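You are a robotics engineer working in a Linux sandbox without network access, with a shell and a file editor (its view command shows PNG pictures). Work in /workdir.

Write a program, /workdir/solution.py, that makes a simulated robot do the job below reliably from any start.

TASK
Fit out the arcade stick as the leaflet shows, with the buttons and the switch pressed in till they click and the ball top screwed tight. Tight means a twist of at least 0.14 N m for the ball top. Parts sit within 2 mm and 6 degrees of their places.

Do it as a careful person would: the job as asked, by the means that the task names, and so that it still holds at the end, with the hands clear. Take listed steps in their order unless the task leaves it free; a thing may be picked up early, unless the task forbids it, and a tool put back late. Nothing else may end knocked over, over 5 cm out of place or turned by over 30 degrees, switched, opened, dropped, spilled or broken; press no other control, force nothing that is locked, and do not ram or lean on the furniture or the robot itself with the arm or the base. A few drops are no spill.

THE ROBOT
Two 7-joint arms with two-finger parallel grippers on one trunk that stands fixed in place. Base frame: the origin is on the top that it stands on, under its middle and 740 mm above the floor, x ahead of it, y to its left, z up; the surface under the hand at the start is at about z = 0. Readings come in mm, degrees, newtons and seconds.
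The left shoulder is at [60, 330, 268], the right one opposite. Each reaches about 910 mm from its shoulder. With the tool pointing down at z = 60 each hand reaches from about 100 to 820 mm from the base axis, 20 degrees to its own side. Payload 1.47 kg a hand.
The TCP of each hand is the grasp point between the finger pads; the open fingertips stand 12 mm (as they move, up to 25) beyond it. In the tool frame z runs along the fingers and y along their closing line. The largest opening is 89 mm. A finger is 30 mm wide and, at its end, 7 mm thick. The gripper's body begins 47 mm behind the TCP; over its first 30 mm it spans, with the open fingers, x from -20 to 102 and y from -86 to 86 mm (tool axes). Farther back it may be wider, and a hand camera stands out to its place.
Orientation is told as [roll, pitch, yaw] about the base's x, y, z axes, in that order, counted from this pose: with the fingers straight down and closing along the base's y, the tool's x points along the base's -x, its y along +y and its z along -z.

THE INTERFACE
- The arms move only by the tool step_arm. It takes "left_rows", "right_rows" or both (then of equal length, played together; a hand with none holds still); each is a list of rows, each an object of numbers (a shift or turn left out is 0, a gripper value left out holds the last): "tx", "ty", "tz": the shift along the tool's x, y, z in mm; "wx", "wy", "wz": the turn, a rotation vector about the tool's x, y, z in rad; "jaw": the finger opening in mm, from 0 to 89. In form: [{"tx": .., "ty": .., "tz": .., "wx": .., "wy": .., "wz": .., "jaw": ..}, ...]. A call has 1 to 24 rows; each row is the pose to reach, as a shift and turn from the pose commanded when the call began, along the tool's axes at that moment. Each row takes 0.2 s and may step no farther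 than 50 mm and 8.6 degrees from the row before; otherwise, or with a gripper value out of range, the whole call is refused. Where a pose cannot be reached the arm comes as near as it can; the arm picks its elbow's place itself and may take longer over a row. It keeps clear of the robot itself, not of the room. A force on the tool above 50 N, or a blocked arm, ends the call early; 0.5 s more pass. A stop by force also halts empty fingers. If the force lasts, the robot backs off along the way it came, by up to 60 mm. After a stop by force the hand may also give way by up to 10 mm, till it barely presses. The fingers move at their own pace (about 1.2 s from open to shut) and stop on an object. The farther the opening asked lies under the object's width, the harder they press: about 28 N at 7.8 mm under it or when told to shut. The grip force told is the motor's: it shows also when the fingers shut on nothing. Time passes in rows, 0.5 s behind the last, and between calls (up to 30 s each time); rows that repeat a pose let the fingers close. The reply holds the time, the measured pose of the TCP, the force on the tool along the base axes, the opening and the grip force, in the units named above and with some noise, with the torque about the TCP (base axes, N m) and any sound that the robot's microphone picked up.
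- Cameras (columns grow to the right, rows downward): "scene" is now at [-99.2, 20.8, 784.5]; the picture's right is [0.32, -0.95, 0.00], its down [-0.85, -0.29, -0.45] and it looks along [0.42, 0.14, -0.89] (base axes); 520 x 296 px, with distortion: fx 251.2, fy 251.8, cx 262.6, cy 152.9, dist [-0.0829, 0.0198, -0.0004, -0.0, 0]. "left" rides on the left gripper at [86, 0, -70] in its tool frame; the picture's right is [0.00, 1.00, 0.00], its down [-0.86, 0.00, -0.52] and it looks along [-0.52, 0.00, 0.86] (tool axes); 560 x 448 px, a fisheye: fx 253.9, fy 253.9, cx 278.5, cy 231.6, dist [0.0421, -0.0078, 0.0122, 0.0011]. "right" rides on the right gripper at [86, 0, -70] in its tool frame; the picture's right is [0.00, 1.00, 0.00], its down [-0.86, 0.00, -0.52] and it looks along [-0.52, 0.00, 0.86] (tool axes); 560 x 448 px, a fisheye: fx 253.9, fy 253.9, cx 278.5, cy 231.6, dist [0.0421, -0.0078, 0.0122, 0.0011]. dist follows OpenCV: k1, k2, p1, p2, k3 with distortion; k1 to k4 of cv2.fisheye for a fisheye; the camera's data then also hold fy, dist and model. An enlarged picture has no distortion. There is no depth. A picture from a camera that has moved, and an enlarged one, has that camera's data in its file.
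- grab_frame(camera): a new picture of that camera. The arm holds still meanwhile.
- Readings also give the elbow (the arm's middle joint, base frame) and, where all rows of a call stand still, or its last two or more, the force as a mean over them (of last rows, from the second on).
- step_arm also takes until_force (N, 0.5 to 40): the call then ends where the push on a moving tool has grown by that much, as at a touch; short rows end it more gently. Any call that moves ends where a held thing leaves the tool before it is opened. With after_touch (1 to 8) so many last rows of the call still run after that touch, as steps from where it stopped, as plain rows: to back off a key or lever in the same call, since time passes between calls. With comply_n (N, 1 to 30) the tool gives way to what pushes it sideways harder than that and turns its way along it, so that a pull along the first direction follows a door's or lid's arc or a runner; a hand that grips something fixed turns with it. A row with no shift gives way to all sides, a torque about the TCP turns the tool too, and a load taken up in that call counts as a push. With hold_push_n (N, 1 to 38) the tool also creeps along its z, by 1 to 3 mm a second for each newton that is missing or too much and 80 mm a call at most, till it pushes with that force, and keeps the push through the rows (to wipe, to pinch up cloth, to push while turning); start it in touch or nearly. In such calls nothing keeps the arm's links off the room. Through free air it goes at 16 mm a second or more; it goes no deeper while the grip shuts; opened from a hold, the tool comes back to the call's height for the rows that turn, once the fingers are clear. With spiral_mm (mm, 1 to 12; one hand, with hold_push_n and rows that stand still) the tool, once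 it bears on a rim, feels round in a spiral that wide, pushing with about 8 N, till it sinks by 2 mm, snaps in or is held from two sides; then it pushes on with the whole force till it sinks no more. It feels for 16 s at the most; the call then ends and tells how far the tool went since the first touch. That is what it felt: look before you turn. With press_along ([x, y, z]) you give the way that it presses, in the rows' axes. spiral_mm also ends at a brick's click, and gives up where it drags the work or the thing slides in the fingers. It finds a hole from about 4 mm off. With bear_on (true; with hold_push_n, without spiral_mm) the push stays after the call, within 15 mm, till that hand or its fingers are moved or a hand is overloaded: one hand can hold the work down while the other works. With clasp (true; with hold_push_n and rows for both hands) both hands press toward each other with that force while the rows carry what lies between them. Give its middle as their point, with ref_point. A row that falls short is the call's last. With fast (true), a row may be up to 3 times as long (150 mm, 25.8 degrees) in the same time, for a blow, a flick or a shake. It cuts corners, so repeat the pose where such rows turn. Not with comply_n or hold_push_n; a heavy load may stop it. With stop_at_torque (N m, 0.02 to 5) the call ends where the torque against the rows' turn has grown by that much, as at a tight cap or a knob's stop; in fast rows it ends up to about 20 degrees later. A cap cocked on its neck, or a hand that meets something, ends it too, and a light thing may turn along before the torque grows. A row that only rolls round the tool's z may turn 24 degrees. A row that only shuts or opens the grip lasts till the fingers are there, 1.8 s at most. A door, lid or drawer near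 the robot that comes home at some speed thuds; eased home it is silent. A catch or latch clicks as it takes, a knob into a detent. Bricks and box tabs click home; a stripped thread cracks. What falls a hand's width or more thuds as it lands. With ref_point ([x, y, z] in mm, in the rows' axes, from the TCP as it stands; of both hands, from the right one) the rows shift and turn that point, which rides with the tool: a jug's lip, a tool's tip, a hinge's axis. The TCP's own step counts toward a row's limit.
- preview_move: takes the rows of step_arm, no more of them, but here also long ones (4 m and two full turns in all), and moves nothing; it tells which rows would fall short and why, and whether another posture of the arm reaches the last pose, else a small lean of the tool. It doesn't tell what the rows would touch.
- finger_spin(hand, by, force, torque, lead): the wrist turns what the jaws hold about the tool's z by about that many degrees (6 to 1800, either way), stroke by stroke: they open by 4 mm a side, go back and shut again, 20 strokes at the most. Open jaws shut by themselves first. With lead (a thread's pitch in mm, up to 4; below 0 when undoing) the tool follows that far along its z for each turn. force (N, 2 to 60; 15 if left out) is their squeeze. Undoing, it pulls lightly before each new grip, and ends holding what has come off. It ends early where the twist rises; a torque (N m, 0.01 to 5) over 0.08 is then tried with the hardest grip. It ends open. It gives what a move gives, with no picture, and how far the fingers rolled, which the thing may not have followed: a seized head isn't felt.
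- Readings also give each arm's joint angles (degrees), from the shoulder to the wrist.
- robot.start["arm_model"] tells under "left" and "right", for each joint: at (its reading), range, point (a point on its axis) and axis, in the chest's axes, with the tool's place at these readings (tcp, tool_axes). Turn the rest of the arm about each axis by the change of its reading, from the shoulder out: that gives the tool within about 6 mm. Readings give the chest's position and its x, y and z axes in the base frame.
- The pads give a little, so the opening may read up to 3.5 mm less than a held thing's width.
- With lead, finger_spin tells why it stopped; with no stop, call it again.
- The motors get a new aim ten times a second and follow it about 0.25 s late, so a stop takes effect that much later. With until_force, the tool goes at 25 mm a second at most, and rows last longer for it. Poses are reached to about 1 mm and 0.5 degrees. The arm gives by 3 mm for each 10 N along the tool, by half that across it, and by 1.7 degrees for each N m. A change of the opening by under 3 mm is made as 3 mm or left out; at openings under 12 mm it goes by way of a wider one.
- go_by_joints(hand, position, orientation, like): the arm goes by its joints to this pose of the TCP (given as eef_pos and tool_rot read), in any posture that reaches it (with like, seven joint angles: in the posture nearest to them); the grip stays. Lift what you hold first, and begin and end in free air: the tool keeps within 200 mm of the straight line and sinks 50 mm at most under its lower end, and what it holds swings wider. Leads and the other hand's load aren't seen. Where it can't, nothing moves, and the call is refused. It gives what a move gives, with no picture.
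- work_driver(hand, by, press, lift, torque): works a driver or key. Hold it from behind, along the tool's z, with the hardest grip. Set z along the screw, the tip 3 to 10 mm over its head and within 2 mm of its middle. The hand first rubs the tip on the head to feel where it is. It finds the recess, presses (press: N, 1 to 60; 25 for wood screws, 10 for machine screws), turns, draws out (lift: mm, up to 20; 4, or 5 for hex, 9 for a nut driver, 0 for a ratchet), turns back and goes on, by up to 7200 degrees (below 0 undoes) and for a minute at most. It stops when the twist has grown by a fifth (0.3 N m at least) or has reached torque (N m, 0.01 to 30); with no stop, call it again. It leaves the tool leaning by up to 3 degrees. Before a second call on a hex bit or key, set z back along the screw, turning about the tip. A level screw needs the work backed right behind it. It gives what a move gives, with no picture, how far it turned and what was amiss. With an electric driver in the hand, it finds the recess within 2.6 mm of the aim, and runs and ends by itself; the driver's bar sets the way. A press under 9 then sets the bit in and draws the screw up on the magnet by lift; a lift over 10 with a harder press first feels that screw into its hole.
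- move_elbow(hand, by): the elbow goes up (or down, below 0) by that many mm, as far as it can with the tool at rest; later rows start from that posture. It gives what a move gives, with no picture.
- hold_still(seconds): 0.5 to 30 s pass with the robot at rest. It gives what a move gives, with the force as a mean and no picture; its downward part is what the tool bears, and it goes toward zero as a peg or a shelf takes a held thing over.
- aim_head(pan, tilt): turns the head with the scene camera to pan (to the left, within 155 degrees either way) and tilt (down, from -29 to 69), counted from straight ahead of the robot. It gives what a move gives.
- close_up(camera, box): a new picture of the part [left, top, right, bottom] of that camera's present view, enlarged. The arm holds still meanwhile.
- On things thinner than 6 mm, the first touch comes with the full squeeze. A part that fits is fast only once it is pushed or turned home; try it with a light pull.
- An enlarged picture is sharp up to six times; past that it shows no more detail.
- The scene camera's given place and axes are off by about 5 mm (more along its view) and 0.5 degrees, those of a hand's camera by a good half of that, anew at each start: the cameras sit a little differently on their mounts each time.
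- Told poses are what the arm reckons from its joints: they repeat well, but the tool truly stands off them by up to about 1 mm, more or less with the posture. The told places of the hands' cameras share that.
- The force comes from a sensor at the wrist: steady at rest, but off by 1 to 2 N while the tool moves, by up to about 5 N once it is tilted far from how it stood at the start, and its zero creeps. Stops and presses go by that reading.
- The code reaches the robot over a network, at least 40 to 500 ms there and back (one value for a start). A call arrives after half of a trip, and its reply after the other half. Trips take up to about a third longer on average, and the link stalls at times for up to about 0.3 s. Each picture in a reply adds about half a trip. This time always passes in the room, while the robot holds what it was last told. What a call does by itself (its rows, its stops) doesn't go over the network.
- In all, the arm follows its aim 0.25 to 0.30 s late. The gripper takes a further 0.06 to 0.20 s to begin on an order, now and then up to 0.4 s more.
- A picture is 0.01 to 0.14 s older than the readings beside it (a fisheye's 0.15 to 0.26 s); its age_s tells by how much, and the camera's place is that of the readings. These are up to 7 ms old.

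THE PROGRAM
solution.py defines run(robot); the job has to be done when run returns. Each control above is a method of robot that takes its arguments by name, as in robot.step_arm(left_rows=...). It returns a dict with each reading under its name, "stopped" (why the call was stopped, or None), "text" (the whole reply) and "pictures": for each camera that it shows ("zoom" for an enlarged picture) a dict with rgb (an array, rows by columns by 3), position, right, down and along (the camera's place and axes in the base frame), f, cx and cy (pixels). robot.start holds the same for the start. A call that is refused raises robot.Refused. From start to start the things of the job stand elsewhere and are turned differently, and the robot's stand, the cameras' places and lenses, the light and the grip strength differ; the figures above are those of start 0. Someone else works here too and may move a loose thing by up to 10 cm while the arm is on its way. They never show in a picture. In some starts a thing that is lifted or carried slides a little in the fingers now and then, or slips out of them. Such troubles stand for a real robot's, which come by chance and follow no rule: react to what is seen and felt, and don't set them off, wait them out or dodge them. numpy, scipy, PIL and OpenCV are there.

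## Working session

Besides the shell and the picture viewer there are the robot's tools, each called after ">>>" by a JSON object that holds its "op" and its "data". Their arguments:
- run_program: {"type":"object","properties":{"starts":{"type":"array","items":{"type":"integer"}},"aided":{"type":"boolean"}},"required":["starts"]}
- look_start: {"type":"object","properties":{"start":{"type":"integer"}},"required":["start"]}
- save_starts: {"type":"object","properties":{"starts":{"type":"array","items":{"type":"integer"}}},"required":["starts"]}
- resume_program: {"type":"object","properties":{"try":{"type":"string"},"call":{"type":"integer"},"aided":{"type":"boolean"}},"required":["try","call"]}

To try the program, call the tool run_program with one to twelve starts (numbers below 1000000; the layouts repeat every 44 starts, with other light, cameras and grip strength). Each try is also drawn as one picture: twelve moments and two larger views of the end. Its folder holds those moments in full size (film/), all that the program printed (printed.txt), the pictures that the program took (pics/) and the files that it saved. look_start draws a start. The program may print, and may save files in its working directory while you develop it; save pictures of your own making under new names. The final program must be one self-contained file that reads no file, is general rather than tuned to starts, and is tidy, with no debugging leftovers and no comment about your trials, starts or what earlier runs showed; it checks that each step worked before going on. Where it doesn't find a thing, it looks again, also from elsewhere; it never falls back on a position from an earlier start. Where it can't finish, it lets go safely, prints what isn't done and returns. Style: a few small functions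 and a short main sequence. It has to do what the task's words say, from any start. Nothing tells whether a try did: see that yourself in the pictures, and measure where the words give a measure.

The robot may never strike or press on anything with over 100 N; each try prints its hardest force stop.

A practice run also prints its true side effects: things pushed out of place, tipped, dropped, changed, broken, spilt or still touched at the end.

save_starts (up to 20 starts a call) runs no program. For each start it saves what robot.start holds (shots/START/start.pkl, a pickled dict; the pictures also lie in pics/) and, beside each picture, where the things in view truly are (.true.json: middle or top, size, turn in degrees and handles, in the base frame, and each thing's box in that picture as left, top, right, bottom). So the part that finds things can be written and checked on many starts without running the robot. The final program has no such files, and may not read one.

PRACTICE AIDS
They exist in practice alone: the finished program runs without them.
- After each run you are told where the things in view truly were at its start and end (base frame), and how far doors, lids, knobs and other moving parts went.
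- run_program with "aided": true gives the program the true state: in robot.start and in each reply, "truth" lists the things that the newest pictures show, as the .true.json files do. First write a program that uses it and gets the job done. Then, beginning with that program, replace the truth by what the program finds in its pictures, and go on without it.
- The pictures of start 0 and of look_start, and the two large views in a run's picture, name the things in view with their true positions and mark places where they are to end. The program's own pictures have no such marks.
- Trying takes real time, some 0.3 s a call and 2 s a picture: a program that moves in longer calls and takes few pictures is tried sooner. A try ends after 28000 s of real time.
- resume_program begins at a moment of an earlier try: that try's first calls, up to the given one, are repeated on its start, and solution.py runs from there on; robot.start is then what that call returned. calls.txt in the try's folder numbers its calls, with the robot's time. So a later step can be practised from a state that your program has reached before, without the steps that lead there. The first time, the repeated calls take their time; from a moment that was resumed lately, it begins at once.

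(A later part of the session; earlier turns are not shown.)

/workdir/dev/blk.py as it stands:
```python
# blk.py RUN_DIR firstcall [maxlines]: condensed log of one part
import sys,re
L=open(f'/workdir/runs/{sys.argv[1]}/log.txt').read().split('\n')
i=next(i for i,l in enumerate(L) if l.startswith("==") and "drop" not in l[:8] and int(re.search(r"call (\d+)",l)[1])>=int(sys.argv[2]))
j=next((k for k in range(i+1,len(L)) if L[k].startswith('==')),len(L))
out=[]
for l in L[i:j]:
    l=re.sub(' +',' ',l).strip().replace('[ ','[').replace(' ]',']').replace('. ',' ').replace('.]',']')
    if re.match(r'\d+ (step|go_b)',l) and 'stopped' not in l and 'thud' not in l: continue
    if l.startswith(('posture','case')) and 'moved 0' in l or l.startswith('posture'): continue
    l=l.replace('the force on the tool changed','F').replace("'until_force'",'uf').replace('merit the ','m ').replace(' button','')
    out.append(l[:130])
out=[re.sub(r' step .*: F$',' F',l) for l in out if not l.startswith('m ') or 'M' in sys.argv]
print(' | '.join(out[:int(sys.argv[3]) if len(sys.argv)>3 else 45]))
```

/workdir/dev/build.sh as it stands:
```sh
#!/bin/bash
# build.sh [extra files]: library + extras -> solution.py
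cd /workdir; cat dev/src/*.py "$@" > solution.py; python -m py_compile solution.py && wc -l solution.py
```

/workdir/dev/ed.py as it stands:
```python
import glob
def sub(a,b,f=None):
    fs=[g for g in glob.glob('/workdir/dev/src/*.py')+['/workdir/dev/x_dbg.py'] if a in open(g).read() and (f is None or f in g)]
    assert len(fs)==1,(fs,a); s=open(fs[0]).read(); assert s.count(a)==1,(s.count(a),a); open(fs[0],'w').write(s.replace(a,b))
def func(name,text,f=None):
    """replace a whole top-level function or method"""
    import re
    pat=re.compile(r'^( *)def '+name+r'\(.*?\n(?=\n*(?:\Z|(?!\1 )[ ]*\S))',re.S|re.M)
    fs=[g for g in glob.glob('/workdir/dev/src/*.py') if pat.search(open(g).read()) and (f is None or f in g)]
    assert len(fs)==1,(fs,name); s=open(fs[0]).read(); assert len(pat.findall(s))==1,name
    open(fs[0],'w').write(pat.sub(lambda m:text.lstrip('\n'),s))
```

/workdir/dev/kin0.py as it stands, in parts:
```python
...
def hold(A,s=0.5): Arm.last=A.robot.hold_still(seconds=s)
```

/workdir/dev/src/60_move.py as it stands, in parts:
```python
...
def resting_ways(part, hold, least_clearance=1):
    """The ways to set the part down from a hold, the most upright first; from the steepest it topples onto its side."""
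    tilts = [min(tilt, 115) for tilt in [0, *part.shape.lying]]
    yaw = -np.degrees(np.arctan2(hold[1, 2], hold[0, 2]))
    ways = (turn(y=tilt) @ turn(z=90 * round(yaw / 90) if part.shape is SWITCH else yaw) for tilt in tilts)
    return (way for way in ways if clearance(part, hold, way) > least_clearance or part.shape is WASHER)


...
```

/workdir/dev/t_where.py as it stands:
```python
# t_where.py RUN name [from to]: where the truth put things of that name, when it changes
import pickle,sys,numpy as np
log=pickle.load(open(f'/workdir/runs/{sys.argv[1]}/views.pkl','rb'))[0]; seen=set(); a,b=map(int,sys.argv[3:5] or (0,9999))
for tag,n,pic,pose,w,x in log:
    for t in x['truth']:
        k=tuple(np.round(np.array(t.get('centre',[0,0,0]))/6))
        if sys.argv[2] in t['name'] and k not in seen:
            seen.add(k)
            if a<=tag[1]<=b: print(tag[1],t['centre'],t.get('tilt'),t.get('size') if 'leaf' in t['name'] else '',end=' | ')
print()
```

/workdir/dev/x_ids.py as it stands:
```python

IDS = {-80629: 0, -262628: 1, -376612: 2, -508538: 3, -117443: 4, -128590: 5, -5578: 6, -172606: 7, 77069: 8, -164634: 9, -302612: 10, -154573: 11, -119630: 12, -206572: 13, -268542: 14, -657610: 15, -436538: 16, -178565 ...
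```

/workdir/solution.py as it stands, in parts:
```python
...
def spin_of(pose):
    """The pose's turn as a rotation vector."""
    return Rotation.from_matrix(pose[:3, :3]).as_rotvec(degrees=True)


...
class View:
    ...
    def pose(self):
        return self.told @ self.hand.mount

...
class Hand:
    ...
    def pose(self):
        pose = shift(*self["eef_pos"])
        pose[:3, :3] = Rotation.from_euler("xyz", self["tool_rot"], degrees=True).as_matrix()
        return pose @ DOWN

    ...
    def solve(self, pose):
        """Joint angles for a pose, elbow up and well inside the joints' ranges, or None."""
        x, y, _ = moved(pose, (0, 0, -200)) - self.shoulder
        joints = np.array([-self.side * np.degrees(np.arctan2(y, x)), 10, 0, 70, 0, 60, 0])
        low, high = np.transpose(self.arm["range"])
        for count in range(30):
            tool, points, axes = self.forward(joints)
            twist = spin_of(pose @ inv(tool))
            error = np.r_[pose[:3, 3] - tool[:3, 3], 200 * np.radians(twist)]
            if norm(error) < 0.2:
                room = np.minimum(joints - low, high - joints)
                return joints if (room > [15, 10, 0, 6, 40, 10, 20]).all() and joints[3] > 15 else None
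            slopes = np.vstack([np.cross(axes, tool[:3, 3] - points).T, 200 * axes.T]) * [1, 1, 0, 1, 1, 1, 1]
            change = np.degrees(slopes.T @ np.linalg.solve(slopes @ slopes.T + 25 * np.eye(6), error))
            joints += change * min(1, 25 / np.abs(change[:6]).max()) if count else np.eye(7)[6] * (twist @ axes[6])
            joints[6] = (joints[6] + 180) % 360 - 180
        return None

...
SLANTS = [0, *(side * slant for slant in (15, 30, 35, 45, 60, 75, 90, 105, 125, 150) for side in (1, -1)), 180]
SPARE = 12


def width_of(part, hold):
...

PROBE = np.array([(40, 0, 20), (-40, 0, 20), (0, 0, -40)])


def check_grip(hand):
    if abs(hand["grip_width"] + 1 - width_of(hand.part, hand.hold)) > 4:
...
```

```bash
cd /workdir && python dev/an.py 033 | head -150
```

```text
##### 033_start3 calls 1701 cpu 256 wall 3933
   yellow L | survey 140 [340.6 -78.9 0. ] t0.0
    wall the yellow L | 173 step {} .6 -0.3] w 46.4 thud
   yellow L | survey 226 [340.6 -79. 0. ] t0.0 | ! 238 pick_up it is not in the fingers | survey 289 [340.6 -78.8 0. ] t0.0
   green L | survey 414 [340. -78.8 0. ] t0.0 | ! 425 pick_up the fingers do not get round it | ! 442 pick_up the fingers do not get round it | ! 454 pick_up the fingers do not get round it | ! 476 pick_up the fingers do not get round it
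   orange S | survey 662 [340.3 -78.6 0. ] t0.0
    wall the orange S | 709 step {} 0.4 0.2] w 40.5 thud
   orange S | survey 758 [340.3 -78.7 0. ] t0.0 | ! short 824 left [ 409. -142. 155.] [ 408.8 -140.9 144. ]
    wall the purple switch | 881 step {} 0.7 0.1] w 29.9 thud
   purple switch | ! 894 pick_up the fingers do not get round it | ! 911 pick_up the fingers do not get round it | ! 928 pick_up the fingers do not get round it | ! 946 pick_up the fingers do not get round it | ! 963 pick_up the fingers do not get round it | ! 980 pick_up the fingers do not get round it | confirm 995 err -2.4 6.5 4.1 | ! 997 pick_up the fingers do not get round it | ! 1015 pick_up the fingers do not get round it | ! 1032 pick_up the fingers do not get round it
   purple switch | survey 1144 [339.8 -79.3 0. ] t0.0 | ! 1156 set_down no hand gets there | ! 1156 set_down no hand gets there | ! 1175 set_down no hand gets there | ! 1175 set_down no hand gets there | ! 1189 pick_up the fingers do not get round it | ! 1203 set_down no hand gets there | ! 1203 set_down no hand gets there | ! 1220 pick_up the fingers do not get round it | ! 1234 set_down no hand gets there | ! 1234 set_down no hand gets there | ! 1254 set_down no hand gets there | ! 1254 set_down no hand gets there | confirm 1266 err 0.4 3. 3.2 | ! 1268 pick_up the fingers do not get round it | confirm 1301 err  0.5 -0.2 -2.3 | ! 1303 pick_up the fingers do not get round it
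   black washer | ! 1391 pick_up it is not in the fingers | survey 1441 [339.7 -79.6 0. ] t0.0 | ! 1454 pick_up it is not in the fingers | survey 1504 [339.8 -79.5 0. ] t0.0 | ! 1507 pick_up no hand gets there | survey 1555 [340.1 -79.6 0. ] t0.0 | ! 1568 pick_up it is not in the fingers | survey 1618 [339.6 -79.7 0. ] t0.0 | survey 1682 [339.8 -79.7 0. ] t0.0 | confirm 1696 err -0.2 1. 1.8
   yellow L:20,  panel the yellow L:3, yellow L:79 p2 i3,  wall the yellow L:3, yellow L:143 i4 s1, green L:24,  panel the green L:3, green L:15,  panel the green L:3, green L:191 p3 i8 s1, orange S:59 r24,  wall the orange S:3, orange S:92 p2 i3 r2,  wall the orange S:3, orange S:114 p3 i4 s1, purple switch:55 p3 i3,  wall the purple switch:3, purple switch:209 p3 i12,  panel the purple switch:3, purple switch:257 p8 i13 s1, black sleeve:26, black washer:323 i14
##### 033_start8 calls 1701 cpu 233 wall 4035
    rim the blue L | 93 step {} [0.2 0.2] w 20.4 thud
   blue L | survey 140 [338.6 221.2 0. ] t0.0
    wall the blue L | 157 step {} .4 -0.3] w 46.4 thud
   blue L | ! 175 set_down no hand gets there | ! 175 set_down no hand gets there | ! 197 set_down no hand gets there | ! 197 set_down no hand gets there | ! 213 set_down no hand gets there | ! 213 set_down no hand gets there | ! 235 set_down no hand gets there | ! 235 set_down no hand gets there | case [338.4 219.5] 0.37 moved 1.7
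    wall the red L | 331 step {} .3 -0.1] w 46.4 thud
   red L | survey 386 [337.4 219.4 0. ] t0.0 | ! 404 set_down no hand gets there | ! 404 set_down no hand gets there | ! 430 set_down no hand gets there | ! 430 set_down no hand gets there | ! 456 set_down no hand gets there | ! 456 set_down no hand gets there | ! 482 set_down no hand gets there | ! 482 set_down no hand gets there
   white S | survey 684 [337.6 219.5 0. ] t0.0
    wall the white S | 702 step {} 0.5 0.2] w 40.4 thud
   white S | survey 753 [337.9 219.3 0. ] t0.0
   black sleeve | ! 886 confirm it is not as it first seemed | confirm 947 err -2.1 -1.2 -1.2
   black sleeve | survey 1007 [337. 220.2 0. ] t0.0 | confirm 1038 err -2.4 -0.9 -2.  | case [338.7 218.3] 0.36 moved 2.5
   black washer | ! 1071 pick_up it is not in the fingers | ! 1086 pick_up it is not in the fingers | ! 1103 pick_up the fingers do not get round it | ! 1118 pick_up it is not in the fingers | ! 1135 pick_up the fingers do not get round it | ! 1150 pick_up it is not in the fingers | ! 1167 pick_up the fingers do not get round it | ! 1181 pick_up the fingers do not get round it | ! 1195 pick_up the fingers do not get round it | ! 1209 pick_up the fingers do not get round it | ! 1224 pick_up it is not in the fingers | ! 1238 pick_up the fingers do not get round it | survey 1287 [338.2 218.8 0. ] t0.0 | survey 1426 [337.5 219.3 0. ] t0.0 | ! GAVE UP 1509 it is nowhere to be seen
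    wall the red ball | 1589 step {} 1. 0.4] w 48.8 thud
   blue L:21,  rim the blue L:3, blue L:63 i2,  wall the blue L:3, blue L:156 p7 i7 s1 r2, red L:15,  wall the red L:3, red L:214 p7 i8,  mast the red L:3, red L:62 p2 i2 s1, white S:15,  panel the white S:3, white S:71 i3,  wall the white S:3, white S:149 p3 i5 s1 r8, black sleeve:18,  rim the black sleeve:3, black sleeve:81 p3 i4 r1,  panel the black sleeve:3, black sleeve:100 p2 i3 s1, black washer:451 i23 r40, red ball:79 p3 i4 r4,  wall the red ball:3, red ball:61 p2 i2 r2,  panel the red ball:3, red ball:46 p2 i2
##### 033_start17 calls 1701 cpu 282 wall 4531
    wall the blue L | 113 step {} 0.4 0.1] w 46.5 thud
   blue L | survey 162 [240.3 20.9 0. ] t0.0 | ! short 199 left [ 188. -315.4 86.9] [ 187.9 -315.2 128.2] | ! 199 pick_up the hand does not get there | ! short 280 left [ 192.4 -303.9 43.1] [ 192.6 -304.1 53.4] | ! 280 pick_up the fingers do not get round it
   yellow L | survey 437 [240.2 20.9 0. ] t0.0
   purple switch | ! 537 confirm it is not as it first seemed | survey 586 [239.1 19.5 0. ] t0.0
    wall the purple switch | 627 step {} 0.4 0.6] w 30.1 thud
   purple switch | survey 685 [240.6 20.4 0. ] t0.0 | ! 732 set_down there is no room to set it down | ! 743 set_down there is no room to set it down
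    wall the purple switch | 784 step {} 0.2 0.5] w 35.7 thud
   purple switch | survey 834 [240.5 20.9 0. ] t0.0 | case [240.1 18.4] 0.40 moved 2.5
   orange S | survey 1138 [240.3 20.5 0. ] t0.0
   red ball | survey 1360 [240.4 20.8 0. ] t0.0 | confirm 1382 err -1.6 -0.4 -2.5 | ! 1422 set_down no hand gets there | ! 1422 set_down no hand gets there | ! 1444 set_down no hand gets there | ! 1444 set_down no hand gets there | ! 1447 inspect no hand gets there | survey 1489 [239.1 19.6 0. ] t0.0 | ! 1502 pick_up no hand gets there | ! 1517 set_down no hand gets there | ! 1517 set_down no hand gets there | ! 1524 pick_up no hand gets there | ! 1536 set_down no hand gets there | ! 1536 set_down no hand gets there | ! 1539 inspect no hand gets there | survey 1581 [240.5 20.6 0. ] t0.0 | survey 1647 [239. 19.5 0. ] t0.0 | ! 1661 pick_up no hand gets there | ! 1666 pick_up no hand gets there
   blue L:23,  panel the blue L:3, blue L:15,  wall the blue L:3, blue L:252 i4 s1 r54, yellow L:20,  wall the yellow L:3, yellow L:86 p2 i3,  panel the yellow L:3, yellow L:30 s1, purple switch:117 p3 i5,  wall the purple switch:3, purple switch:154 p4 i5,  wall the purple switch:3, purple switch:128 p3 i4 r7, orange S:129 p2 i2 r29,  panel the orange S:3, orange S:41 p2 i2,  mast the orange S:3, orange S:152 p4 i5 s1, red ball:68 i3 r11,  rim the red ball:3, red ball:388 p6 i24
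```

```bash
cd /workdir && python dev/blk.py 033_start8 1058 120 M
```

```text
== the black washer call 1058 t=1892 | m black washer 0.75 | m black sleeve 0.17 | inspect 1061 [336 424 2] left [336 424.4 9.2] t17.1 | confirm 1066 [336 424.5 9.2] t15.9 moved [-0 0.1 -0] err [0.3 -0.5 0.1] tilt 15 | 1069 F | 1071 step {} [343.4 426.3 33.6] F [-0.3 1.6 2.3] w 25.6 stopped in row 2 (left hand): the held thing left the tool; | ! 1071 pick_up it is not in the fingers | m black washer 0.83 | m black sleeve 0.26 | inspect 1076 [343.4 426.3 0] left [335.9 415.6 8.5] t14.8 | confirm 1081 [337 415.6 8.5] t14.7 moved [1.1 -0 -0.1] err [0.2 -0.5 -0.6] tilt 15 | 1084 F | ! 1086 pick_up it is not in the fingers | m black washer 0.73 | m black sleeve 0.26 | m black washer 0.85 | m black sleeve 0.24 | inspect 1094 [342.4 413.8 0] left [337 416.8 8.1] t14.5 | confirm 1099 [337 416.4 8.4] t14.5 moved [0 -0.4 0.4] err [0.2 -0.7 -0.6] tilt 15 | 1101 F | 1102 F | ! 1103 pick_up the fingers do not get round it | m black washer 0.76 | m black sleeve 0.46 | inspect 1108 [337.2 416.7 0] left [334.6 416.1 8.9] t11.8 | confirm 1113 [335.5 416.6 9.4] t14.3 moved [0.9 0.5 0.6] err [0.8 -1.5 0.4] tilt 15 | 1116 F | ! 1118 pick_up it is not in the fingers | m black washer 0.74 | m black sleeve 0.23 | m black washer 0.82 | m black sleeve 0.15 | inspect 1126 [342.2 415.3 0] left [335.3 417.2 8.7] t13.9 | confirm 1131 [335.2 417.3 8.6] t14.4 moved [-0.1 0.1 -0.1] err [0.4 -0.7 -0.4] tilt 15 | 1133 F | 1134 F | ! 1135 pick_up the fingers do not get round it | m black washer 0.85 | m black sleeve 0.25 | inspect 1140 [335.5 417.2 0] left [333.3 417.6 8.1] t14.4 | confirm 1145 [333.4 417.1 8.8] t14.5 moved [0.1 -0.5 0.7] err [0.6 -1 -0.3] tilt 15 | 1148 F | 1150 step {} [339.4 415.3 33.6] F [-0.5 0.3 1.9] w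 25.6 stopped in row 2 (left hand): the held thing left the tool; | ! 1150 pick_up it is not in the fingers | m black washer 0.52 | m black sleeve 0.29 | m black washer 0.76 | m black sleeve 0.20 | inspect 1158 [339.4 415.3 0] left [329.6 410.6 8.8] t14.0 | confirm 1163 [329.8 410.8 8.5] t14.6 moved [0.1 0.2 -0.3] err [-0 -0.3 -0.5] tilt 14 | 1165 F | 1166 F | ! 1167 pick_up the fingers do not get round it | m black washer 0.84 | m black sleeve 0.46 | inspect 1172 [329.8 410.4 0] left [328.1 406.1 4] t0.3 | confirm 1177 [327.2 406.6 5.5] t0.5 moved [-0.9 0.5 1.4] err [0.2 -0.4 1.5] tilt 0 | 1179 F | 1180 F | ! 1181 pick_up the fingers do not get round it | m black washer 0.97 | m black sleeve 0.27 | inspect 1186 [328.1 406.1 0] left [327.1 405 3.7] t0.3 | confirm 1191 [327.3 405.4 3.8] t2.1 moved [0.2 0.4 0.1] err [0.3 -0.5 -0.2] tilt 0 | 1193 F | 1194 F | ! 1195 pick_up the fingers do not get round it | m black washer 0.96 | m black sleeve 0.40 | inspect 1200 [327.1 405 0] left [327.4 404.4 4.8] t0.5 | confirm 1205 [327.1 404.4 4.6] t0.3 moved [-0.3 -0 -0.3] err [0.1 -0.7 0.6] tilt 0 | 1207 F | 1208 F | ! 1209 pick_up the fingers do not get round it | m black washer 0.98 | m black sleeve 0.21 | inspect 1214 [327.5 404.4 0] left [326.3 402.9 4.3] t0.3 | confirm 1219 [326.3 403.1 4.1] t0.6 moved [0 0.2 -0.2] err [0.3 0.1 0.1] tilt 0 | 1221 F | 1222 F | ! 1224 pick_up it is not in the fingers | m black washer 0.96 | m black sleeve 0.27 | inspect 1229 [325 406.7 0] left [327 402.1 4.2] t0.3 | confirm 1234 [327 403 4] t3.5 moved [0 0.9 -0.2] err [-0 -0.1 -0] tilt 0 | 1236 F | 1237 F | ! 1238 pick_up the fingers do not get round it | m black washer 0.10 | inspect 1243 [326.9 402.1 0] None | survey 1287 [338.2 218.8 0] t0.0 | m black washer 0.04 | inspect 1291 [328 406 2] None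 | m black washer 0.24 | inspect 1294 [280 646 2] None | m black washer 0.00 | inspect 1298 [198 266 2] None | ~ swing 1305 right it found no way [68 0 -156 80 0 100 -0] -> [108 13 0 114 -0 54 48] [-96 159.9 155] | ~ swing 1306 right it found no way [98 10 -39 105 -0 65 36] -> [108 8 0 106 -0 65 48] [-96 159.9 230] | ~ swing 1313 right it found no way [-47 -1 -41 80 -0 100 0] -> [108 13 0 114 -0 54 48] [-96 159.9 155] | ~ swing 1320 right it found no way [-55 -0 -33 80 -0 100 0] -> [108 8 0 106 -0 65 48] [-96 159.9 230] | ~ swing 1321 right it found no way [64 6 -5 100 -0 74 36] -> [108 8 0 86 -0 86 48] [-96 159.9 360] | ~ swing 1328 right it found no way [-54 -1 -33 81 -0 100 0] -> [108 13 0 114 -0 54 48] [-96 159.9 155] | ~ swing 1336 right it found no way [104 8 4 86 -0 87 48] -> [108 13 0 114 -0 54 48] [-96 159.9 155] | ~ swing 1340 right it found no way [20 -23 0 111 0 92 -0] -> [108 13 0 114 -0 54 48] [-96 159.9 155] | ~ swing 1341 right it found no way [60 -5 4 112 0 73 24] -> [112 7 0 121 -0 52 52] [-121 116.6 155] | ~ swing 1342 right it found no way [60 -5 4 112 0 73 24] -> [112 2 0 114 -0 64 52] [-121 116.6 230] | ~ swing 1344 right it found no way [60 -5 4 112 0 73 24] -> [112 7 0 121 -0 52 52] [-121 116.6 155] | ~ swing 1346 right it found no way [60 -5 4 112 0 73 24] -> [112 2 0 114 -0 64 52] [-121 116.6 230] | ~ swing 1347 right it found no way [60 -5 4 112 0 73 24] -> [112 1 0 94 -0 85 52] [-121 116.6 360] | ~ swing 1349 right it found no way [60 -5 4 100 0 84 24] -> [112 7 0 121 -0 52 52] [-121 116.6 155] | ~ swing 1351 right it found no way [60 -4 4 100 0 84 24] -> [112 1 0 94 -0 85 52] [-121 116.6 360] | ~ swing 1354 right it found no way [20 -23 0 111 0 92 -0] -> [112 7 0 121 -0 52 52] [-121 116.6 155] | ~ swing 1355 right it found no way [63 -7 3 116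 1 72 26] -> [104 3 0 126 -0 51 74] [-52.1 116 155] | ~ swing 1356 right it found no way [63 -7 3 116 1 72 26] -> [104 -2 0 119 -0 63 74] [-52.1 116 230] | ~ swing 1358 right it found no way [62 -7 3 116 1 72 26] -> [104 3 0 126 -0 51 74] [-52.1 116 155] | ~ swing 1360 right it found no way [62 -7 3 116 1 72 26] -> [104 -2 0 119 -0 63 74] [-52.1 116 230] | ~ swing 1362 right it found no way [99 -3 5 99 0 84 74] -> [104 3 0 126 -0 51 74] [-52.1 116 155] | ~ swing 1364 right it found no way [66 -7 -0 103 0 84 26] -> [104 3 0 126 -0 51 74] [-52.1 116 155]
```

```bash
cd /workdir && python dev/blk.py 033_start3 1378 60 M | cut -c1-3500; python dev/t_where.py 033_start3 washer | head -20;  python dev/t_where.py 033_start8 washer | head
```

```text
== the black washer call 1378 t=2337 | m black washer 0.84 | m black sleeve 0.25 | inspect 1381 [314 116 2] left [306.4 114.9 13.3] t25.7 | confirm 1386 [306.5 114.9 13.2] t29.3 moved [0.1 -0 -0.1] err [-0.3 0.5 0.1] tilt 29 | 1389 F | ! 1391 pick_up it is not in the fingers | m black washer 0.26 | inspect 1396 [311.4 105 0] None | survey 1441 [339.7 -79.6 0] t0.0 | m black washer 0.83 | m black sleeve 0.24 | inspect 1444 [302 116 2] left [301.6 116 12.7] t29.9 | confirm 1449 [301.3 115.3 13.4] t29.6 moved [-0.4 -0.7 0.8] err [0.4 0.9 0.3] tilt 30 | 1452 F | ! 1454 pick_up it is not in the fingers | m black washer 0.13 | inspect 1459 [306 105.8 0] None | survey 1504 [339.8 -79.5 0] t0.0 | m black washer 0.83 | m black sleeve 0.00 | inspect 1507 [302 116 2] left [299.3 115.9 12.4] t29.0 | ! 1507 pick_up no hand gets there | m black washer 0.09 | inspect 1510 [299.4 115.4 2] None | survey 1555 [340.1 -79.6 0] t0.0 | m black washer 0.81 | m black sleeve 0.26 | inspect 1558 [302 116 2] left [300.4 116.3 13.3] t27.9 | confirm 1563 [300.5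 115.7 14] t30.6 moved [0.1 -0.6 0.7] err [-0.3 0.2 0.9] tilt 30 | 1566 F | ! 1568 pick_up it is not in the fingers | m black washer 0.19 | inspect 1573 [305.2 106.3 0] None | survey 1618 [339.6 -79.7 0] t0.0 | m black washer 0.23 | inspect 1622 [294 118 2] None | m black washer 0.10 | inspect 1625 [280 348 2] None | m black washer 0.32 | inspect 1628 [276 580 2] None | m black washer 0.10 | inspect 1632 [426 48 57] None | m black washer 0.18 | inspect 1639 [420 -218 57] None | survey 1682 [339.8 -79.7 0] t0.0 | m black washer 0.79 | m black sleeve 0.19 | inspect 1685 [292 116 2] left [293.4 117.7 13.1] t30.5 | confirm 1696 [292 117.5 14.9] t31.1 moved [-1.4 -0.3 1.8] err [-0.2 1 1.8] tilt 31 | 1699 F | calls 1701 cpu 256 wall 3933 | 
6 [308.0, 128.0, 13.0] 0  | 1099 [312.0, 115.0, 14.0] 29  | 1296 [307.0, 114.0, 14.0] 29  | 1396 [301.0, 114.0, 14.0] 30  | 1573 [292.0, 116.0, 14.0] 31  | 
5 [324.0, 434.0, 13.0] 0  | 910 [336.0, 425.0, 10.0] 15  | 1076 [337.0, 416.0, 10.0] 15  | 1091 [337.0, 417.0, 10.0] 15  | 1155 [330.0, 411.0, 10.0] 14  | 1172 [327.0, 407.0, 5.0] 0  | 1214 [326.0, 403.0, 5.0] 0  | 
```

```bash
cd /workdir && python dev/blk.py 033_start8 159 60 M | cut -c1-3500; cat dev/t_grip.py
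```

```text
== the blue large call 159 t=242 | m blue large 0.75 | m blue large 0.78 | inspect 166 [408.1 384.1 0] left [440.7 369 28] t179.0 | picked 175 left hold [-4.5 -2.7 -1.1] t0.2 lean 1 w 32.8 | ! 175 set_down no hand gets there | ! 175 set_down no hand gets there | 176 F | m blue large 0.68 | m blue large 0.66 | m blue large 0.79 | inspect 188 [436 365.2 0] left [441.1 367.5 27.2] t177.1 | picked 197 left hold [-3.8 4 -0.7] t0.5 lean 3 w 32.8 | ! 197 set_down no hand gets there | ! 197 set_down no hand gets there | 198 F | m blue large 0.80 | inspect 204 [436.1 363.8 0] left [440.5 368.6 27.7] t179.2 | picked 213 left hold [-4.4 -4.7 -1.2] t0.4 lean 1 w 32.8 | ! 213 set_down no hand gets there | ! 213 set_down no hand gets there | 214 F | m blue large 0.68 | m blue large 0.68 | m blue large 0.87 | inspect 226 [436.3 363.7 0] left [440.8 367 28.6] t179.2 | picked 235 left hold [1.6 5.9 -0.6] t0.3 lean 1 w 32.8 | ! 235 set_down no hand gets there | ! 235 set_down no hand gets there | 236 F | m blue large 0.85 | inspect 242 [435.2 364.1 0] left [441.7 368.4 27.8] t178.8 | picked 251 left hold [-4.7 -2.7 -0.7] t0.4 lean 1 w 32.8 | 256 F | m blue large 0.98 | inspect 262 [560 -88 0] left [533.9 -89.1 14.2] t85.2 | confirm 273 [533.7 -89 14.5] t84.9 moved [-0.2 0.1 0.3] err [-0.8 -0.4 -0.3] tilt 84 | picked 277 right hold [-18 -4.7 31.4] t119.8 lean 28 w 32.8 | ~ swing 278 right it found no way [16 37 1 78 19 86 9] -> [49 13 0 127 -57 78 141] [454.7 -167.9 155] | ~ swing 279 right it found no way [16 37 1 78 19 86 9] -> [50 5 0 125 -55 85 133] [454.7 -168 230] | 283 F | m blue large 0.98 | inspect 289 [464 -184 0] right [464.1 -183.8 0.6] t0.2 | confirm 294 [464.2 -184 0.3] t0.2 moved [0.2 -0.1 -0.3] err [0.2 0 -0.2] tilt 0 | picked 298 right hold [0.2 0 41.8] t179.9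 lean 0 w 32.8 | case [338.4 219.5] 0.37 moved 1.7 | load 303 foot moved [0 0.2 -0.2] turn [-0 0 0] err [0.4 -0.2 0.4] tilt 0 | 306 F | 307 step {'hold_push_n': 8, 'spiral_mm': 4} [318.1 138.8 80] F [0.1 0.5 0.6] w 32.8 stopped in row 3 (right hand): it sank and bea | 312 F | touch 1.7 | ! short 314 right [318 140.3 155] [317.7 139.5 145.4]
exec(open('/workdir/dev/lib.py').read())
import re, collections
def state(run, call):
    """job, part and its last recognised pose at a call"""
    path = f'/workdir/runs/{run}/views.pkl'
    log, start, poses = pickle.load(open(path, 'rb')); H, V, _ = load(path)
    ends = [int(m) for m in re.findall(r'^survey (\d+)', open(f'/workdir/runs/{run}/log.txt').read(), re.M) if int(m) <= call]
    wide = [v for v in V if v.tag[1] <= ends[-1]]
    S = wide[-12:] if len(ends) > 1 else V[:6]+V[10:16]
    k = max(i for i, v in enumerate(V) if v.tag[1] <= call); v = V[k]
    job = Job(Fake(start)); job.hands = [H['right'], H['left']]; job.case.pose = v.x['case']
    job.case.openings = {p: job.case.openings[p] for p in v.x['open']}
    job.bench = Bench(S, job.case, job.hands)
    for h in job.hands:
        T = h.forward(PARKED)[0]
        h.reading = {h.name+'_eef_pos': T[:3,3], h.name+'_tool_rot': Rotation.from_matrix((T@DOWN)[:3,:3]).as_euler('xyz', degrees=True), h.name+'_grip_width': 70, h.name+'_joint angles': PARKED}
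    part = next(p for p in (Part(*e) for e in LEAFLET) if str(p) == v.x['part'])
    pose = [e[3] for e in poses if e[0] <= k and e[1] == part.shape.name and e[3] is not None][-1]
    job.looks.append((pose[:3,3], v.pose[:3,3]-pose[:3,3]))
    return job, part, pose, v
def why(job, part, pose):
    c = collections.Counter(); ok = []
    for cost, hand, tool, _ in sorted(grips(job, part, pose), key=lambda e: e[0]):
        j = cost < np.inf and hand.solve(tool)
        r = 'crowd' if cost == np.inf else 'solve' if j is None else 'forearm' if job.bench.intrusion(hand.forearm(j))[0] else 'raised' if hand.solve(raised(tool)) is None else 'ok'
        c[r] += 1
        if r == 'ok' and len(ok) < 3: ok.append((round(cost), hand.name, round(180-tilt_of(tool)), round(180-tilt_of(inv(pose)@tool))))
    return dict(c), ok
def plan(job, centre, r=130):
    i, j = ((centre[:2]-CORNER)/CELL).astype(int); n = r//CELL
    h = np.pad(job.bench.heights, n)[i:i+2*n, j:j+2*n][::-1, ::-1]
    im = cv2.applyColorMap(np.uint8(np.clip(np.sqrt(h)*20, 0, 255)), cv2.COLORMAP_TURBO)[..., ::-1].copy(); cv2.circle(im, (n, n), 7, (255, 255, 255))
    return cv2.resize(im, None, fx=2, fy=2, interpolation=cv2.INTER_NEAREST)
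if __name__ == '__main__':
    ims = []
    for a in sys.argv[1:]:
        run, call = a.split(':'); job, part, pose, v = state(run, int(call)); pose = part.squared(pose); m = moved(pose, part.middle)
        job.bench.forget(m, part.shape.patch)
        print(a, part, m, 'axis', pose[:3,2], *why(job, part, pose)); ims += [plan(job, m), v.picture['rgb']]
    tile(ims, 6, size=260)
```

```bash
cd /workdir && python - <<'EOF'
import sys; sys.path.insert(0,'/workdir/dev')
from ed import *
sub("""    yaw = -np.degrees(np.arctan2(hold[1, 2], hold[0, 2]))
""", """    x, y, _ = hold[:3, 2] if abs(hold[2, 2]) < 0.99 else -hold[:3, 0]
    yaw = -np.degrees(np.arctan2(y, x))
""")
EOF
cat > dev/x_cfg.py <<'EOF'

CFG = {8: [10, 11], 3: [6, 7, 2, 0]}
BUDGET = 1400
DROP, SEED = (0, 1), 1
EOF
dev/build.sh dev/x_ids.py dev/x_cfg.py dev/x_dbg.py dev/x_drop.py; python dev/blk.py 033_start17 700 30 M | cut -c1-2500;  python dev/blk.py 033_start17 1300 30 M | cut -c1-3500
```

```text
1583 solution.py
== the purple switch call 786 t=1530 | m purple switch 0.00 | inspect 790 [353.3 -133.8 0] None | survey 834 [240.5 20.9 0] t0.0 | m purple switch 0.75 | inspect 837 [422 -146 2] left [424.6 -153.9 10.4] t84.4 | confirm 842 [425.5 -154 9.3] t84.5 moved [0.9 -0.1 -1.1] err [0.9 0.6 -0.6] tilt 84 | picked 846 left hold [10.5 20.2 10.9] t89.9 lean 50 w 22.0 | ~ swing 847 left it found no way [71 28 -2 101 -57 64 114] -> [22 -16 0 154 55 60 -137] [293.8 81.1 155] | ~ swing 848 left it found no way [71 28 -2 101 -57 64 114] -> [20 -26 0 150 49 70 -126] [293.7 81.1 229.9] | ~ swing 850 left it found no way [71 22 -1 98 -54 70 106] -> [22 -16 0 154 55 60 -137] [293.8 81.1 155] | ~ swing 852 left it found no way [71 22 -1 98 -54 70 106] -> [20 -26 0 150 49 70 -126] [293.7 81.1 229.9] | ~ swing 853 left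 it found no way [71 22 -1 98 -54 70 106] -> [17 -32 0 134 45 86 -112] [293.8 81.1 360] | ~ swing 855 left it found no way [72 16 0 88 -51 81 94] -> [22 -16 0 154 55 60 -137] [293.8 81.1 155] | ~ swing 857 left it found no way [72 16 0 88 -51 81 94] -> [17 -32 0 134 45 86 -112] [293.8 81.1 360] | 861 F | m purple switch 0.84 | inspect 867 [290.4 70.9 55] left [283.4 77.6 61.9] t83.2 | confirm 872 [281.5 76.6 64.5] t84.5 moved [-1.9 -1.1 2.6] err [0.1 0.2 -0.5] tilt 84 | picked 876 left hold [-0 19.3 27.3] t120.0 lean 24 w 16.1 | 879 F | m purple switch 0.94 | inspect 890 [392 -136 0] right [392.6 -136.2 1.8] t1.5 | confirm 895 [392.5 -137.1 0.5] t1.2 moved [-0.1 -0.6 -1.3] err [0.4 -0.3 0.5] tilt 0 | picked 899 right hold [0.4 -0 38.2] t179.9 lean 0 w 22.0 | case [240.1 18.4] 0.40 moved 2.5 | load 904 foot moved [-0 0.3 0.4] turn [-0 0 0] err [-0.3 -0.4 -0.4] tilt 1 | 911 F | touch 0.0 | ! short 913 right [306 131.4 155] [305.7 130.3 145.5]
== the red ball call 1313 t=2570 | m red ball 0.00 | inspect 1317 [360.8 -154.6 0] None | survey 1360 [240.4 20.8 0] t0.0 | m red ball 0.63 | m red large 0.95 | inspect 1363 [74 40 2] None | m red ball 0.68 | m red large 0.95 | inspect 1366 [372 -28 2] None | m red ball 0.85 | m red large 0.83 | inspect 1376 [418 -178 2] right [419.7 -177.1 -0.9] t0.0 | bore 156.4 off tilt 156 [0.7 -2.1 -1.3] tilt 151 | confirm 1382 [417.4 -175.4 -2.1] t0.0 moved [-2.4 1.7 -1.2] err [-1.6 -0.4 -2.5] tilt 151 | bore 153.7 off tilt 154 [-1.6 0.6 -2.5] tilt 150 | picked 1386 right hold [0.8 12.4 0.6] t29.5 lean 35 w 34.6 | 1389 F | m red ball 1.00 | m red large 0.84 | inspect 1395 [392 -328 0] right [399.8 -327.6 -0.7] t0.0 | bore 129.4 off tilt 129 [-2.2 -0.6 -1.1] tilt 127 | confirm 1400 [405.4 -339.7 28.2] t129.4 moved [1.5 0.1 1.8] err [-0.7 -0.5 0.6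] tilt 127 | bore None tilt 129 [-0.7 -0.5 0.6] tilt 127 | picked 1404 right hold [-18.2 -0 11.7] t74.5 lean 24 w 33.6 | 1407 F | m red ball 0.86 | m red large 0.85 | inspect 1413 [488 -280 0] right [485.3 -240.4 1.9] t0.0 | bore 150.0 off tilt 150 [-1.7 -0.4 1.5] tilt 152
```

>>> {"op": "run_program", "data": {"starts": [8], "aided": true}}

```text
start 8: the program ran to its end; ended at 957 s after 559 calls; force stops 0; side effects: none; picture: runs/034_start8/film.png
truly, at the start (base frame, mm): shaft sleeve middle [240.0, 550.0, 16.0], turned -132.0 degrees; dust washer middle [324.0, 434.0, 13.0], turned 90.0 degrees; large arcade button middle [413.0, -149.0, 14.0], turned -45.0 degrees; large arcade button middle [306.0, 571.0, 14.0], turned 60.0 degrees; large arcade button middle [135.0, -28.0, 14.0], turned 139.0 degrees; large arcade button middle [519.0, 521.0, 14.0], turned -19.0 degrees; large arcade button middle [214.0, -7.0, 14.0], turned -83.0 degrees; large arcade button middle [188.0, 266.0, 14.0], turned 161.0 degrees; large arcade button middle [507.0, 610.0, 14.0], turned -69.0 degrees; large arcade button middle [476.0, 9.0, 18.0], turned 165.0 degrees; small arcade button middle [419.0, -2.0, 18.0], turned 142.0 degrees; small arcade button middle [469.0, 369.0, 14.0], turned 62.0 degrees; small arcade button middle [365.0, -15.0, 18.0], turned 26.0 degrees; rocker switch middle [92.0, 154.0, 8.0], turned 8.0 degrees; ball top middle [136.0, 512.0, 17.0], turned -111.0 degrees; purple thumb cap middle [263.0, 732.0, 13.0], turned -90.0 degrees
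truly, at the end (base frame, mm): shaft sleeve middle [240.0, 550.0, 16.0], turned -132.0 degrees; dust washer middle [324.0, 434.0, 13.0], turned 90.0 degrees; large arcade button middle [545.0, -355.0, 16.0], turned 17.0 degrees; large arcade button middle [306.0, 571.0, 14.0], turned 60.0 degrees; large arcade button middle [135.0, -28.0, 14.0], turned 139.0 degrees; large arcade button middle [519.0, 521.0, 14.0], turned -19.0 degrees; large arcade button middle [214.0, -7.0, 14.0], turned -83.0 degrees; large arcade button middle [175.0, 264.0, 14.0], turned 165.0 degrees; large arcade button middle [319.0, 140.0, 50.0], turned -161.0 degrees; large arcade button middle [313.0, 101.0, 50.0], turned 101.0 degrees; small arcade button middle [419.0, -2.0, 18.0], turned 142.0 degrees; small arcade button middle [469.0, 369.0, 14.0], turned 62.0 degrees; small arcade button middle [365.0, -15.0, 18.0], turned 26.0 degrees; rocker switch middle [92.0, 154.0, 8.0], turned 8.0 degrees; ball top middle [136.0, 512.0, 17.0], turned -111.0 degrees; arcade stick case middle [340.0, 220.0, 46.0], turned -90.0 degrees
the blue large button [(np.str_('rim'), 90), (np.str_('wall'), 159)] 280 ok
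the red large button [(np.str_('panel'), 295), (np.str_('wall'), 521)] 559 ok
```

```bash
cd /workdir && python dev/an.py 034 | cut -c1-900; cat dev/t_where.py; python dev/blk.py 034_start8 162 60 M | cut -c1-2500;  python dev/blk.py 034_start8 296 60 M | cut -c1-4500
```

```text
##### 034_start8 calls 559 cpu 79 wall 1066
   blue L | survey 140 [339.1 220.2 0. ] t0.0
    wall the blue L | 160 step {} 0.6 0. ] w 46.4 thud
   blue L | survey 211 [339. 220.1 0. ] t0.0
   red L | survey 350 [339. 220.4 0. ] t0.0 | ! 365 pick_up the fingers do not get round it | ! 383 pick_up the fingers do not get round it | ! 403 pick_up the fingers do not get round it | ! 423 pick_up the fingers do not get round it | confirm 472 err -1.8 -0.2 0.7
    wall the red L | 522 step {} .3 -0.2] w 46.4 thud
   blue L:21,  rim the blue L:3, blue L:66 i2,  wall the blue L:3, blue L:118 p3 i4, red L:15,  panel the red L:3, red L:223 p3 i8 r11,  wall the red L:3, red L:35 s1
# t_where.py RUN name [from to]: where the truth put things of that name, when it changes
import pickle,sys,numpy as np
log=pickle.load(open(f'/workdir/runs/{sys.argv[1]}/views.pkl','rb'))[0]; seen=set(); a,b=map(int,sys.argv[3:5] or (0,9999))
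for tag,n,pic,pose,w,x in log:
    for t in x['truth']:
        k=tuple(np.round(np.array(t.get('centre',[0,0,0]))/6))
        if sys.argv[2] in t['name'] and k not in seen:
            seen.add(k)
            if a<=tag[1]<=b: print(tag[1],t['centre'],t.get('tilt'),t.get('size') if 'leaf' in t['name'] else '',end=' | ')
print()
== the blue large call 162 t=250 | m blue large 0.00 | inspect 166 [410.8 49.4 0] None | survey 211 [339 220.1 0] t0.0 | m blue large 0.94 | inspect 215 [452 98 2] left [449.5 109.1 14] t85.3 | picked 224 left hold [-21.8 7 13.4] t90.0 lean 5 w 27.2 | 227 F | m blue large 0.97 | inspect 233 [176 80 0] left [164.4 85.4 14.6] t84.5 | confirm 238 [164.1 85.7 13.8] t83.8 moved [-0.3 0.3 -0.8] err [-1.3 0 -0.7] tilt 84 | picked 242 left hold [-18.8 -0 30.7] t120.3 lean 24 w 32.4 | 245 F | m blue large 0.98 | inspect 256 [416 -184 0] right [416.4 -184 0.3] t0.2 | confirm 261 [416.4 -184 0.3] t0.3 moved [0.1 0.1 -0] err [0.4 -0 -0.2] tilt 0 | picked 265 right hold [0.3 0.4 42.2] t179.6 lean 0 w 32.8 | case [340 220.2] 0.15 moved 1.0 | load 270 foot moved [0 0.2 0.4] turn [-0 0 0] err [-0.1 0.2 -0] tilt 0 | 277 F | touch 1.5 | ! short 279 right [319.6 140.9 155] [319.1 140.4 144.6]
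== the red large call 298 t=480 | m red large 0.00 | inspect 306 [326.4 303.2 55] None | survey 350 [339 220.4 0] t0.0 | m red large 0.94 | m red ball 0.65 | inspect 353 [208 256 2] left [206.3 264.8 14.2] t85.5 | confirm 363 [206.8 265.2 15.8] t85.1 moved [0.4 0.3 1.6] err [-0.6 0.5 0.9] tilt 84 | 365 F | ! 365 pick_up the fingers do not get round it | m red large 0.90 | m red ball 0.37 | inspect 373 [210.7 252.1 2] left [208.2 262.8 14.6] t85.0 | confirm 381 [208.9 263.9 16.3] t85.4 moved [0.7 1.2 1.7] err [0.3 0.2 1.4] tilt 84 | 383 F | ! 383 pick_up the fingers do not get round it | m red large 0.95 | m red ball 0.42 | inspect 392 [212.5 250 2] left [208.4 265.3 13] t85.6 | confirm 401 [207.9 263.9 15.4] t86.4 moved [-0.5 -1.5 2.4] err [-0.8 0.1 0.2] tilt 84 | 403 F | ! 403 pick_up the fingers do not get round it | m red large 0.89 | m red ball 0.54 | inspect 412 [212.9 252.6 2] left [207 264.5 13.7] t85.3 | confirm 421 [207.2 263.8 14.2] t84.4 moved [0.2 -0.6 0.5] err [-1.3 0.2 -0.5] tilt 84 | 423 F | ! 423 pick_up the fingers do not get round it | ~ swing 430 left it found no way [64 0 -152 80 0 100 -0] -> [44 -86 0 166 0 100 -136] [141.3 251.8 230] | ~ swing 432 left it found no way [45 -34 -1 147 -0 67 -136] -> [44 -86 0 166 0 100 -136] [141.3 251.8 230] | ~ swing 438 left it found no way [-78 -1 -9 81 -0 100 0] -> [44 -86 0 166 0 100 -136] [141.3 251.8 230] | ~ swing 444 left it found no way [44 -34 -1 147 -0 67 -136] -> [44 -86 0 166 0 100 -136] [141.3 251.8 230] | ~ swing 446 left it found no way [45 -34 -1 126 -0 88 -136] -> [44 -86 0 166 0 100 -136] [141.3 251.8 230] | ~ swing 452 left it found no way [-85 -0 -4 80 0 100 0] -> [44 -86 0 166 0 100 -136] [141.3 251.8 230] | ~ swing 458 left it found no way [44 -34 -0 126 -0 88 -136] -> [44 -86 0 166 0 100 -136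] [141.3 251.8 230] | ~ swing 460 left it found no way [18 -23 2 111 1 92 -1] -> [44 -86 0 166 0 100 -136] [141.3 251.8 230] | m red large 0.89 | m red ball 0.37 | inspect 463 [211.3 251.7 2] left [208.9 262.4 14.8] t85.0 | confirm 472 [207.3 263.3 15.5] t84.9 moved [-1.5 0.9 0.7] err [-1.8 -0.2 0.7] tilt 84 | picked 476 right hold [-23 -4.2 13.6] t90.2 lean 30 w 27.2 | 480 F | m red large 0.98 | m red ball 0.30 | inspect 486 [416 -160 0] right [431.6 -165.8 14.8] t84.9 | confirm 491 [431.7 -165.9 15.2] t84.7 moved [0.1 -0.1 0.5] err [-0 0.3 0.5] tilt 84 | picked 495 right hold [-18.5 -0.1 30.6] t120.0 lean 25 w 32.8 | ~ swing 496 right it found no way [36 -2 3 133 -28 59 -59] -> [43 14 0 126 -82 57 133] [544.1 -102.8 155] | ~ swing 497 right it found no way [36 -2 3 133 -28 59 -59] -> [43 6 0 125 -76 59 122] [544 -102.8 230] | ~ swing 499 right it found no way [37 -8 4 126 -25 70 -65] -> [43 14 0 126 -82 57 133] [544.1 -102.8 155] | 504 F | m red large 0.98 | m red ball 0.61 | inspect 510 [560 -112 0] right [559.7 -112 0.4] t0.2 | confirm 515 [559.6 -112.2 0.4] t0.6 moved [-0.1 -0.2 0.1] err [0.7 -0.2 -0.1] tilt 0 | picked 519 right hold [-0.3 -0.1 41.9] t179.7 lean 0 w 32.4
```

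```bash
cd /workdir && python - <<'EOF'
import sys; sys.path.insert(0,'/workdir/dev')
from ed import *
sub("""PROBE = np.array([(40, 0, 20), (-40, 0, 20), (0, 0, -40)])


""", "")
sub("""SPARE = 12
""", """SPARE = 12
PROBE = np.array([(40, 0, 20), (-40, 0, 20), (0, 0, -40)])
""")
sub("""            twist = spin_of(pose @ inv(tool))
            error = np.r_[pose[:3, 3] - tool[:3, 3], 200 * np.radians(twist)]""", """            spin = spin_of(pose @ inv(tool))
            error = np.r_[pose[:3, 3] - tool[:3, 3], 200 * np.radians(spin)]""")
sub("np.eye(7)[6] * (twist @ axes[6])", "np.eye(7)[6] * (spin @ axes[6])")
EOF
dev/build.sh; python - <<'EOF'
import ast,re,collections
s=open('/workdir/solution.py').read(); t=ast.parse(s)
names=[n.name for n in ast.walk(t) if isinstance(n,(ast.FunctionDef,ast.ClassDef))]
for n in t.body:
    if isinstance(n,ast.Assign):
        names+=[x.id for tt in n.targets for x in ast.walk(tt) if isinstance(x,ast.Name)]
print([n for n in set(names) if len(re.findall(r'\b'+n+r'\b',s))<2])
print(max(map(len,s.splitlines())), [l for l in s.splitlines() if '#' in l and not l.startswith('# ---')])
print(re.findall(r'.*(?:open\(|truth|pickle|print\().*',s))
EOF
```

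```text
1434 solution.py
['run', '__getitem__', '__str__']
133 ["# Each colour as (log red / green, log blue / green), once the table's colour is balanced to TABLE_RGB.", "# A shape is a stack of convex pieces, of which the trim is not of the part's colour. patch: its radius seen", '# from above; waist: the height at which it is gripped; lying: the tilts at which it rests, besides upright.', '            spots += job.bench.spots("black", part.shape.patch)[:5]  # upside down, it shows little else', "# A hold is the tool's pose in the part's frame.", 'TIGHT = 0.2  # N m']
['            print(f"{part}: {trouble}")', '        print("The stick is fitted out.")', '        print(f"Stopped, as {trouble}. Not done: {\', \'.join(map(str, parts))}")']
```

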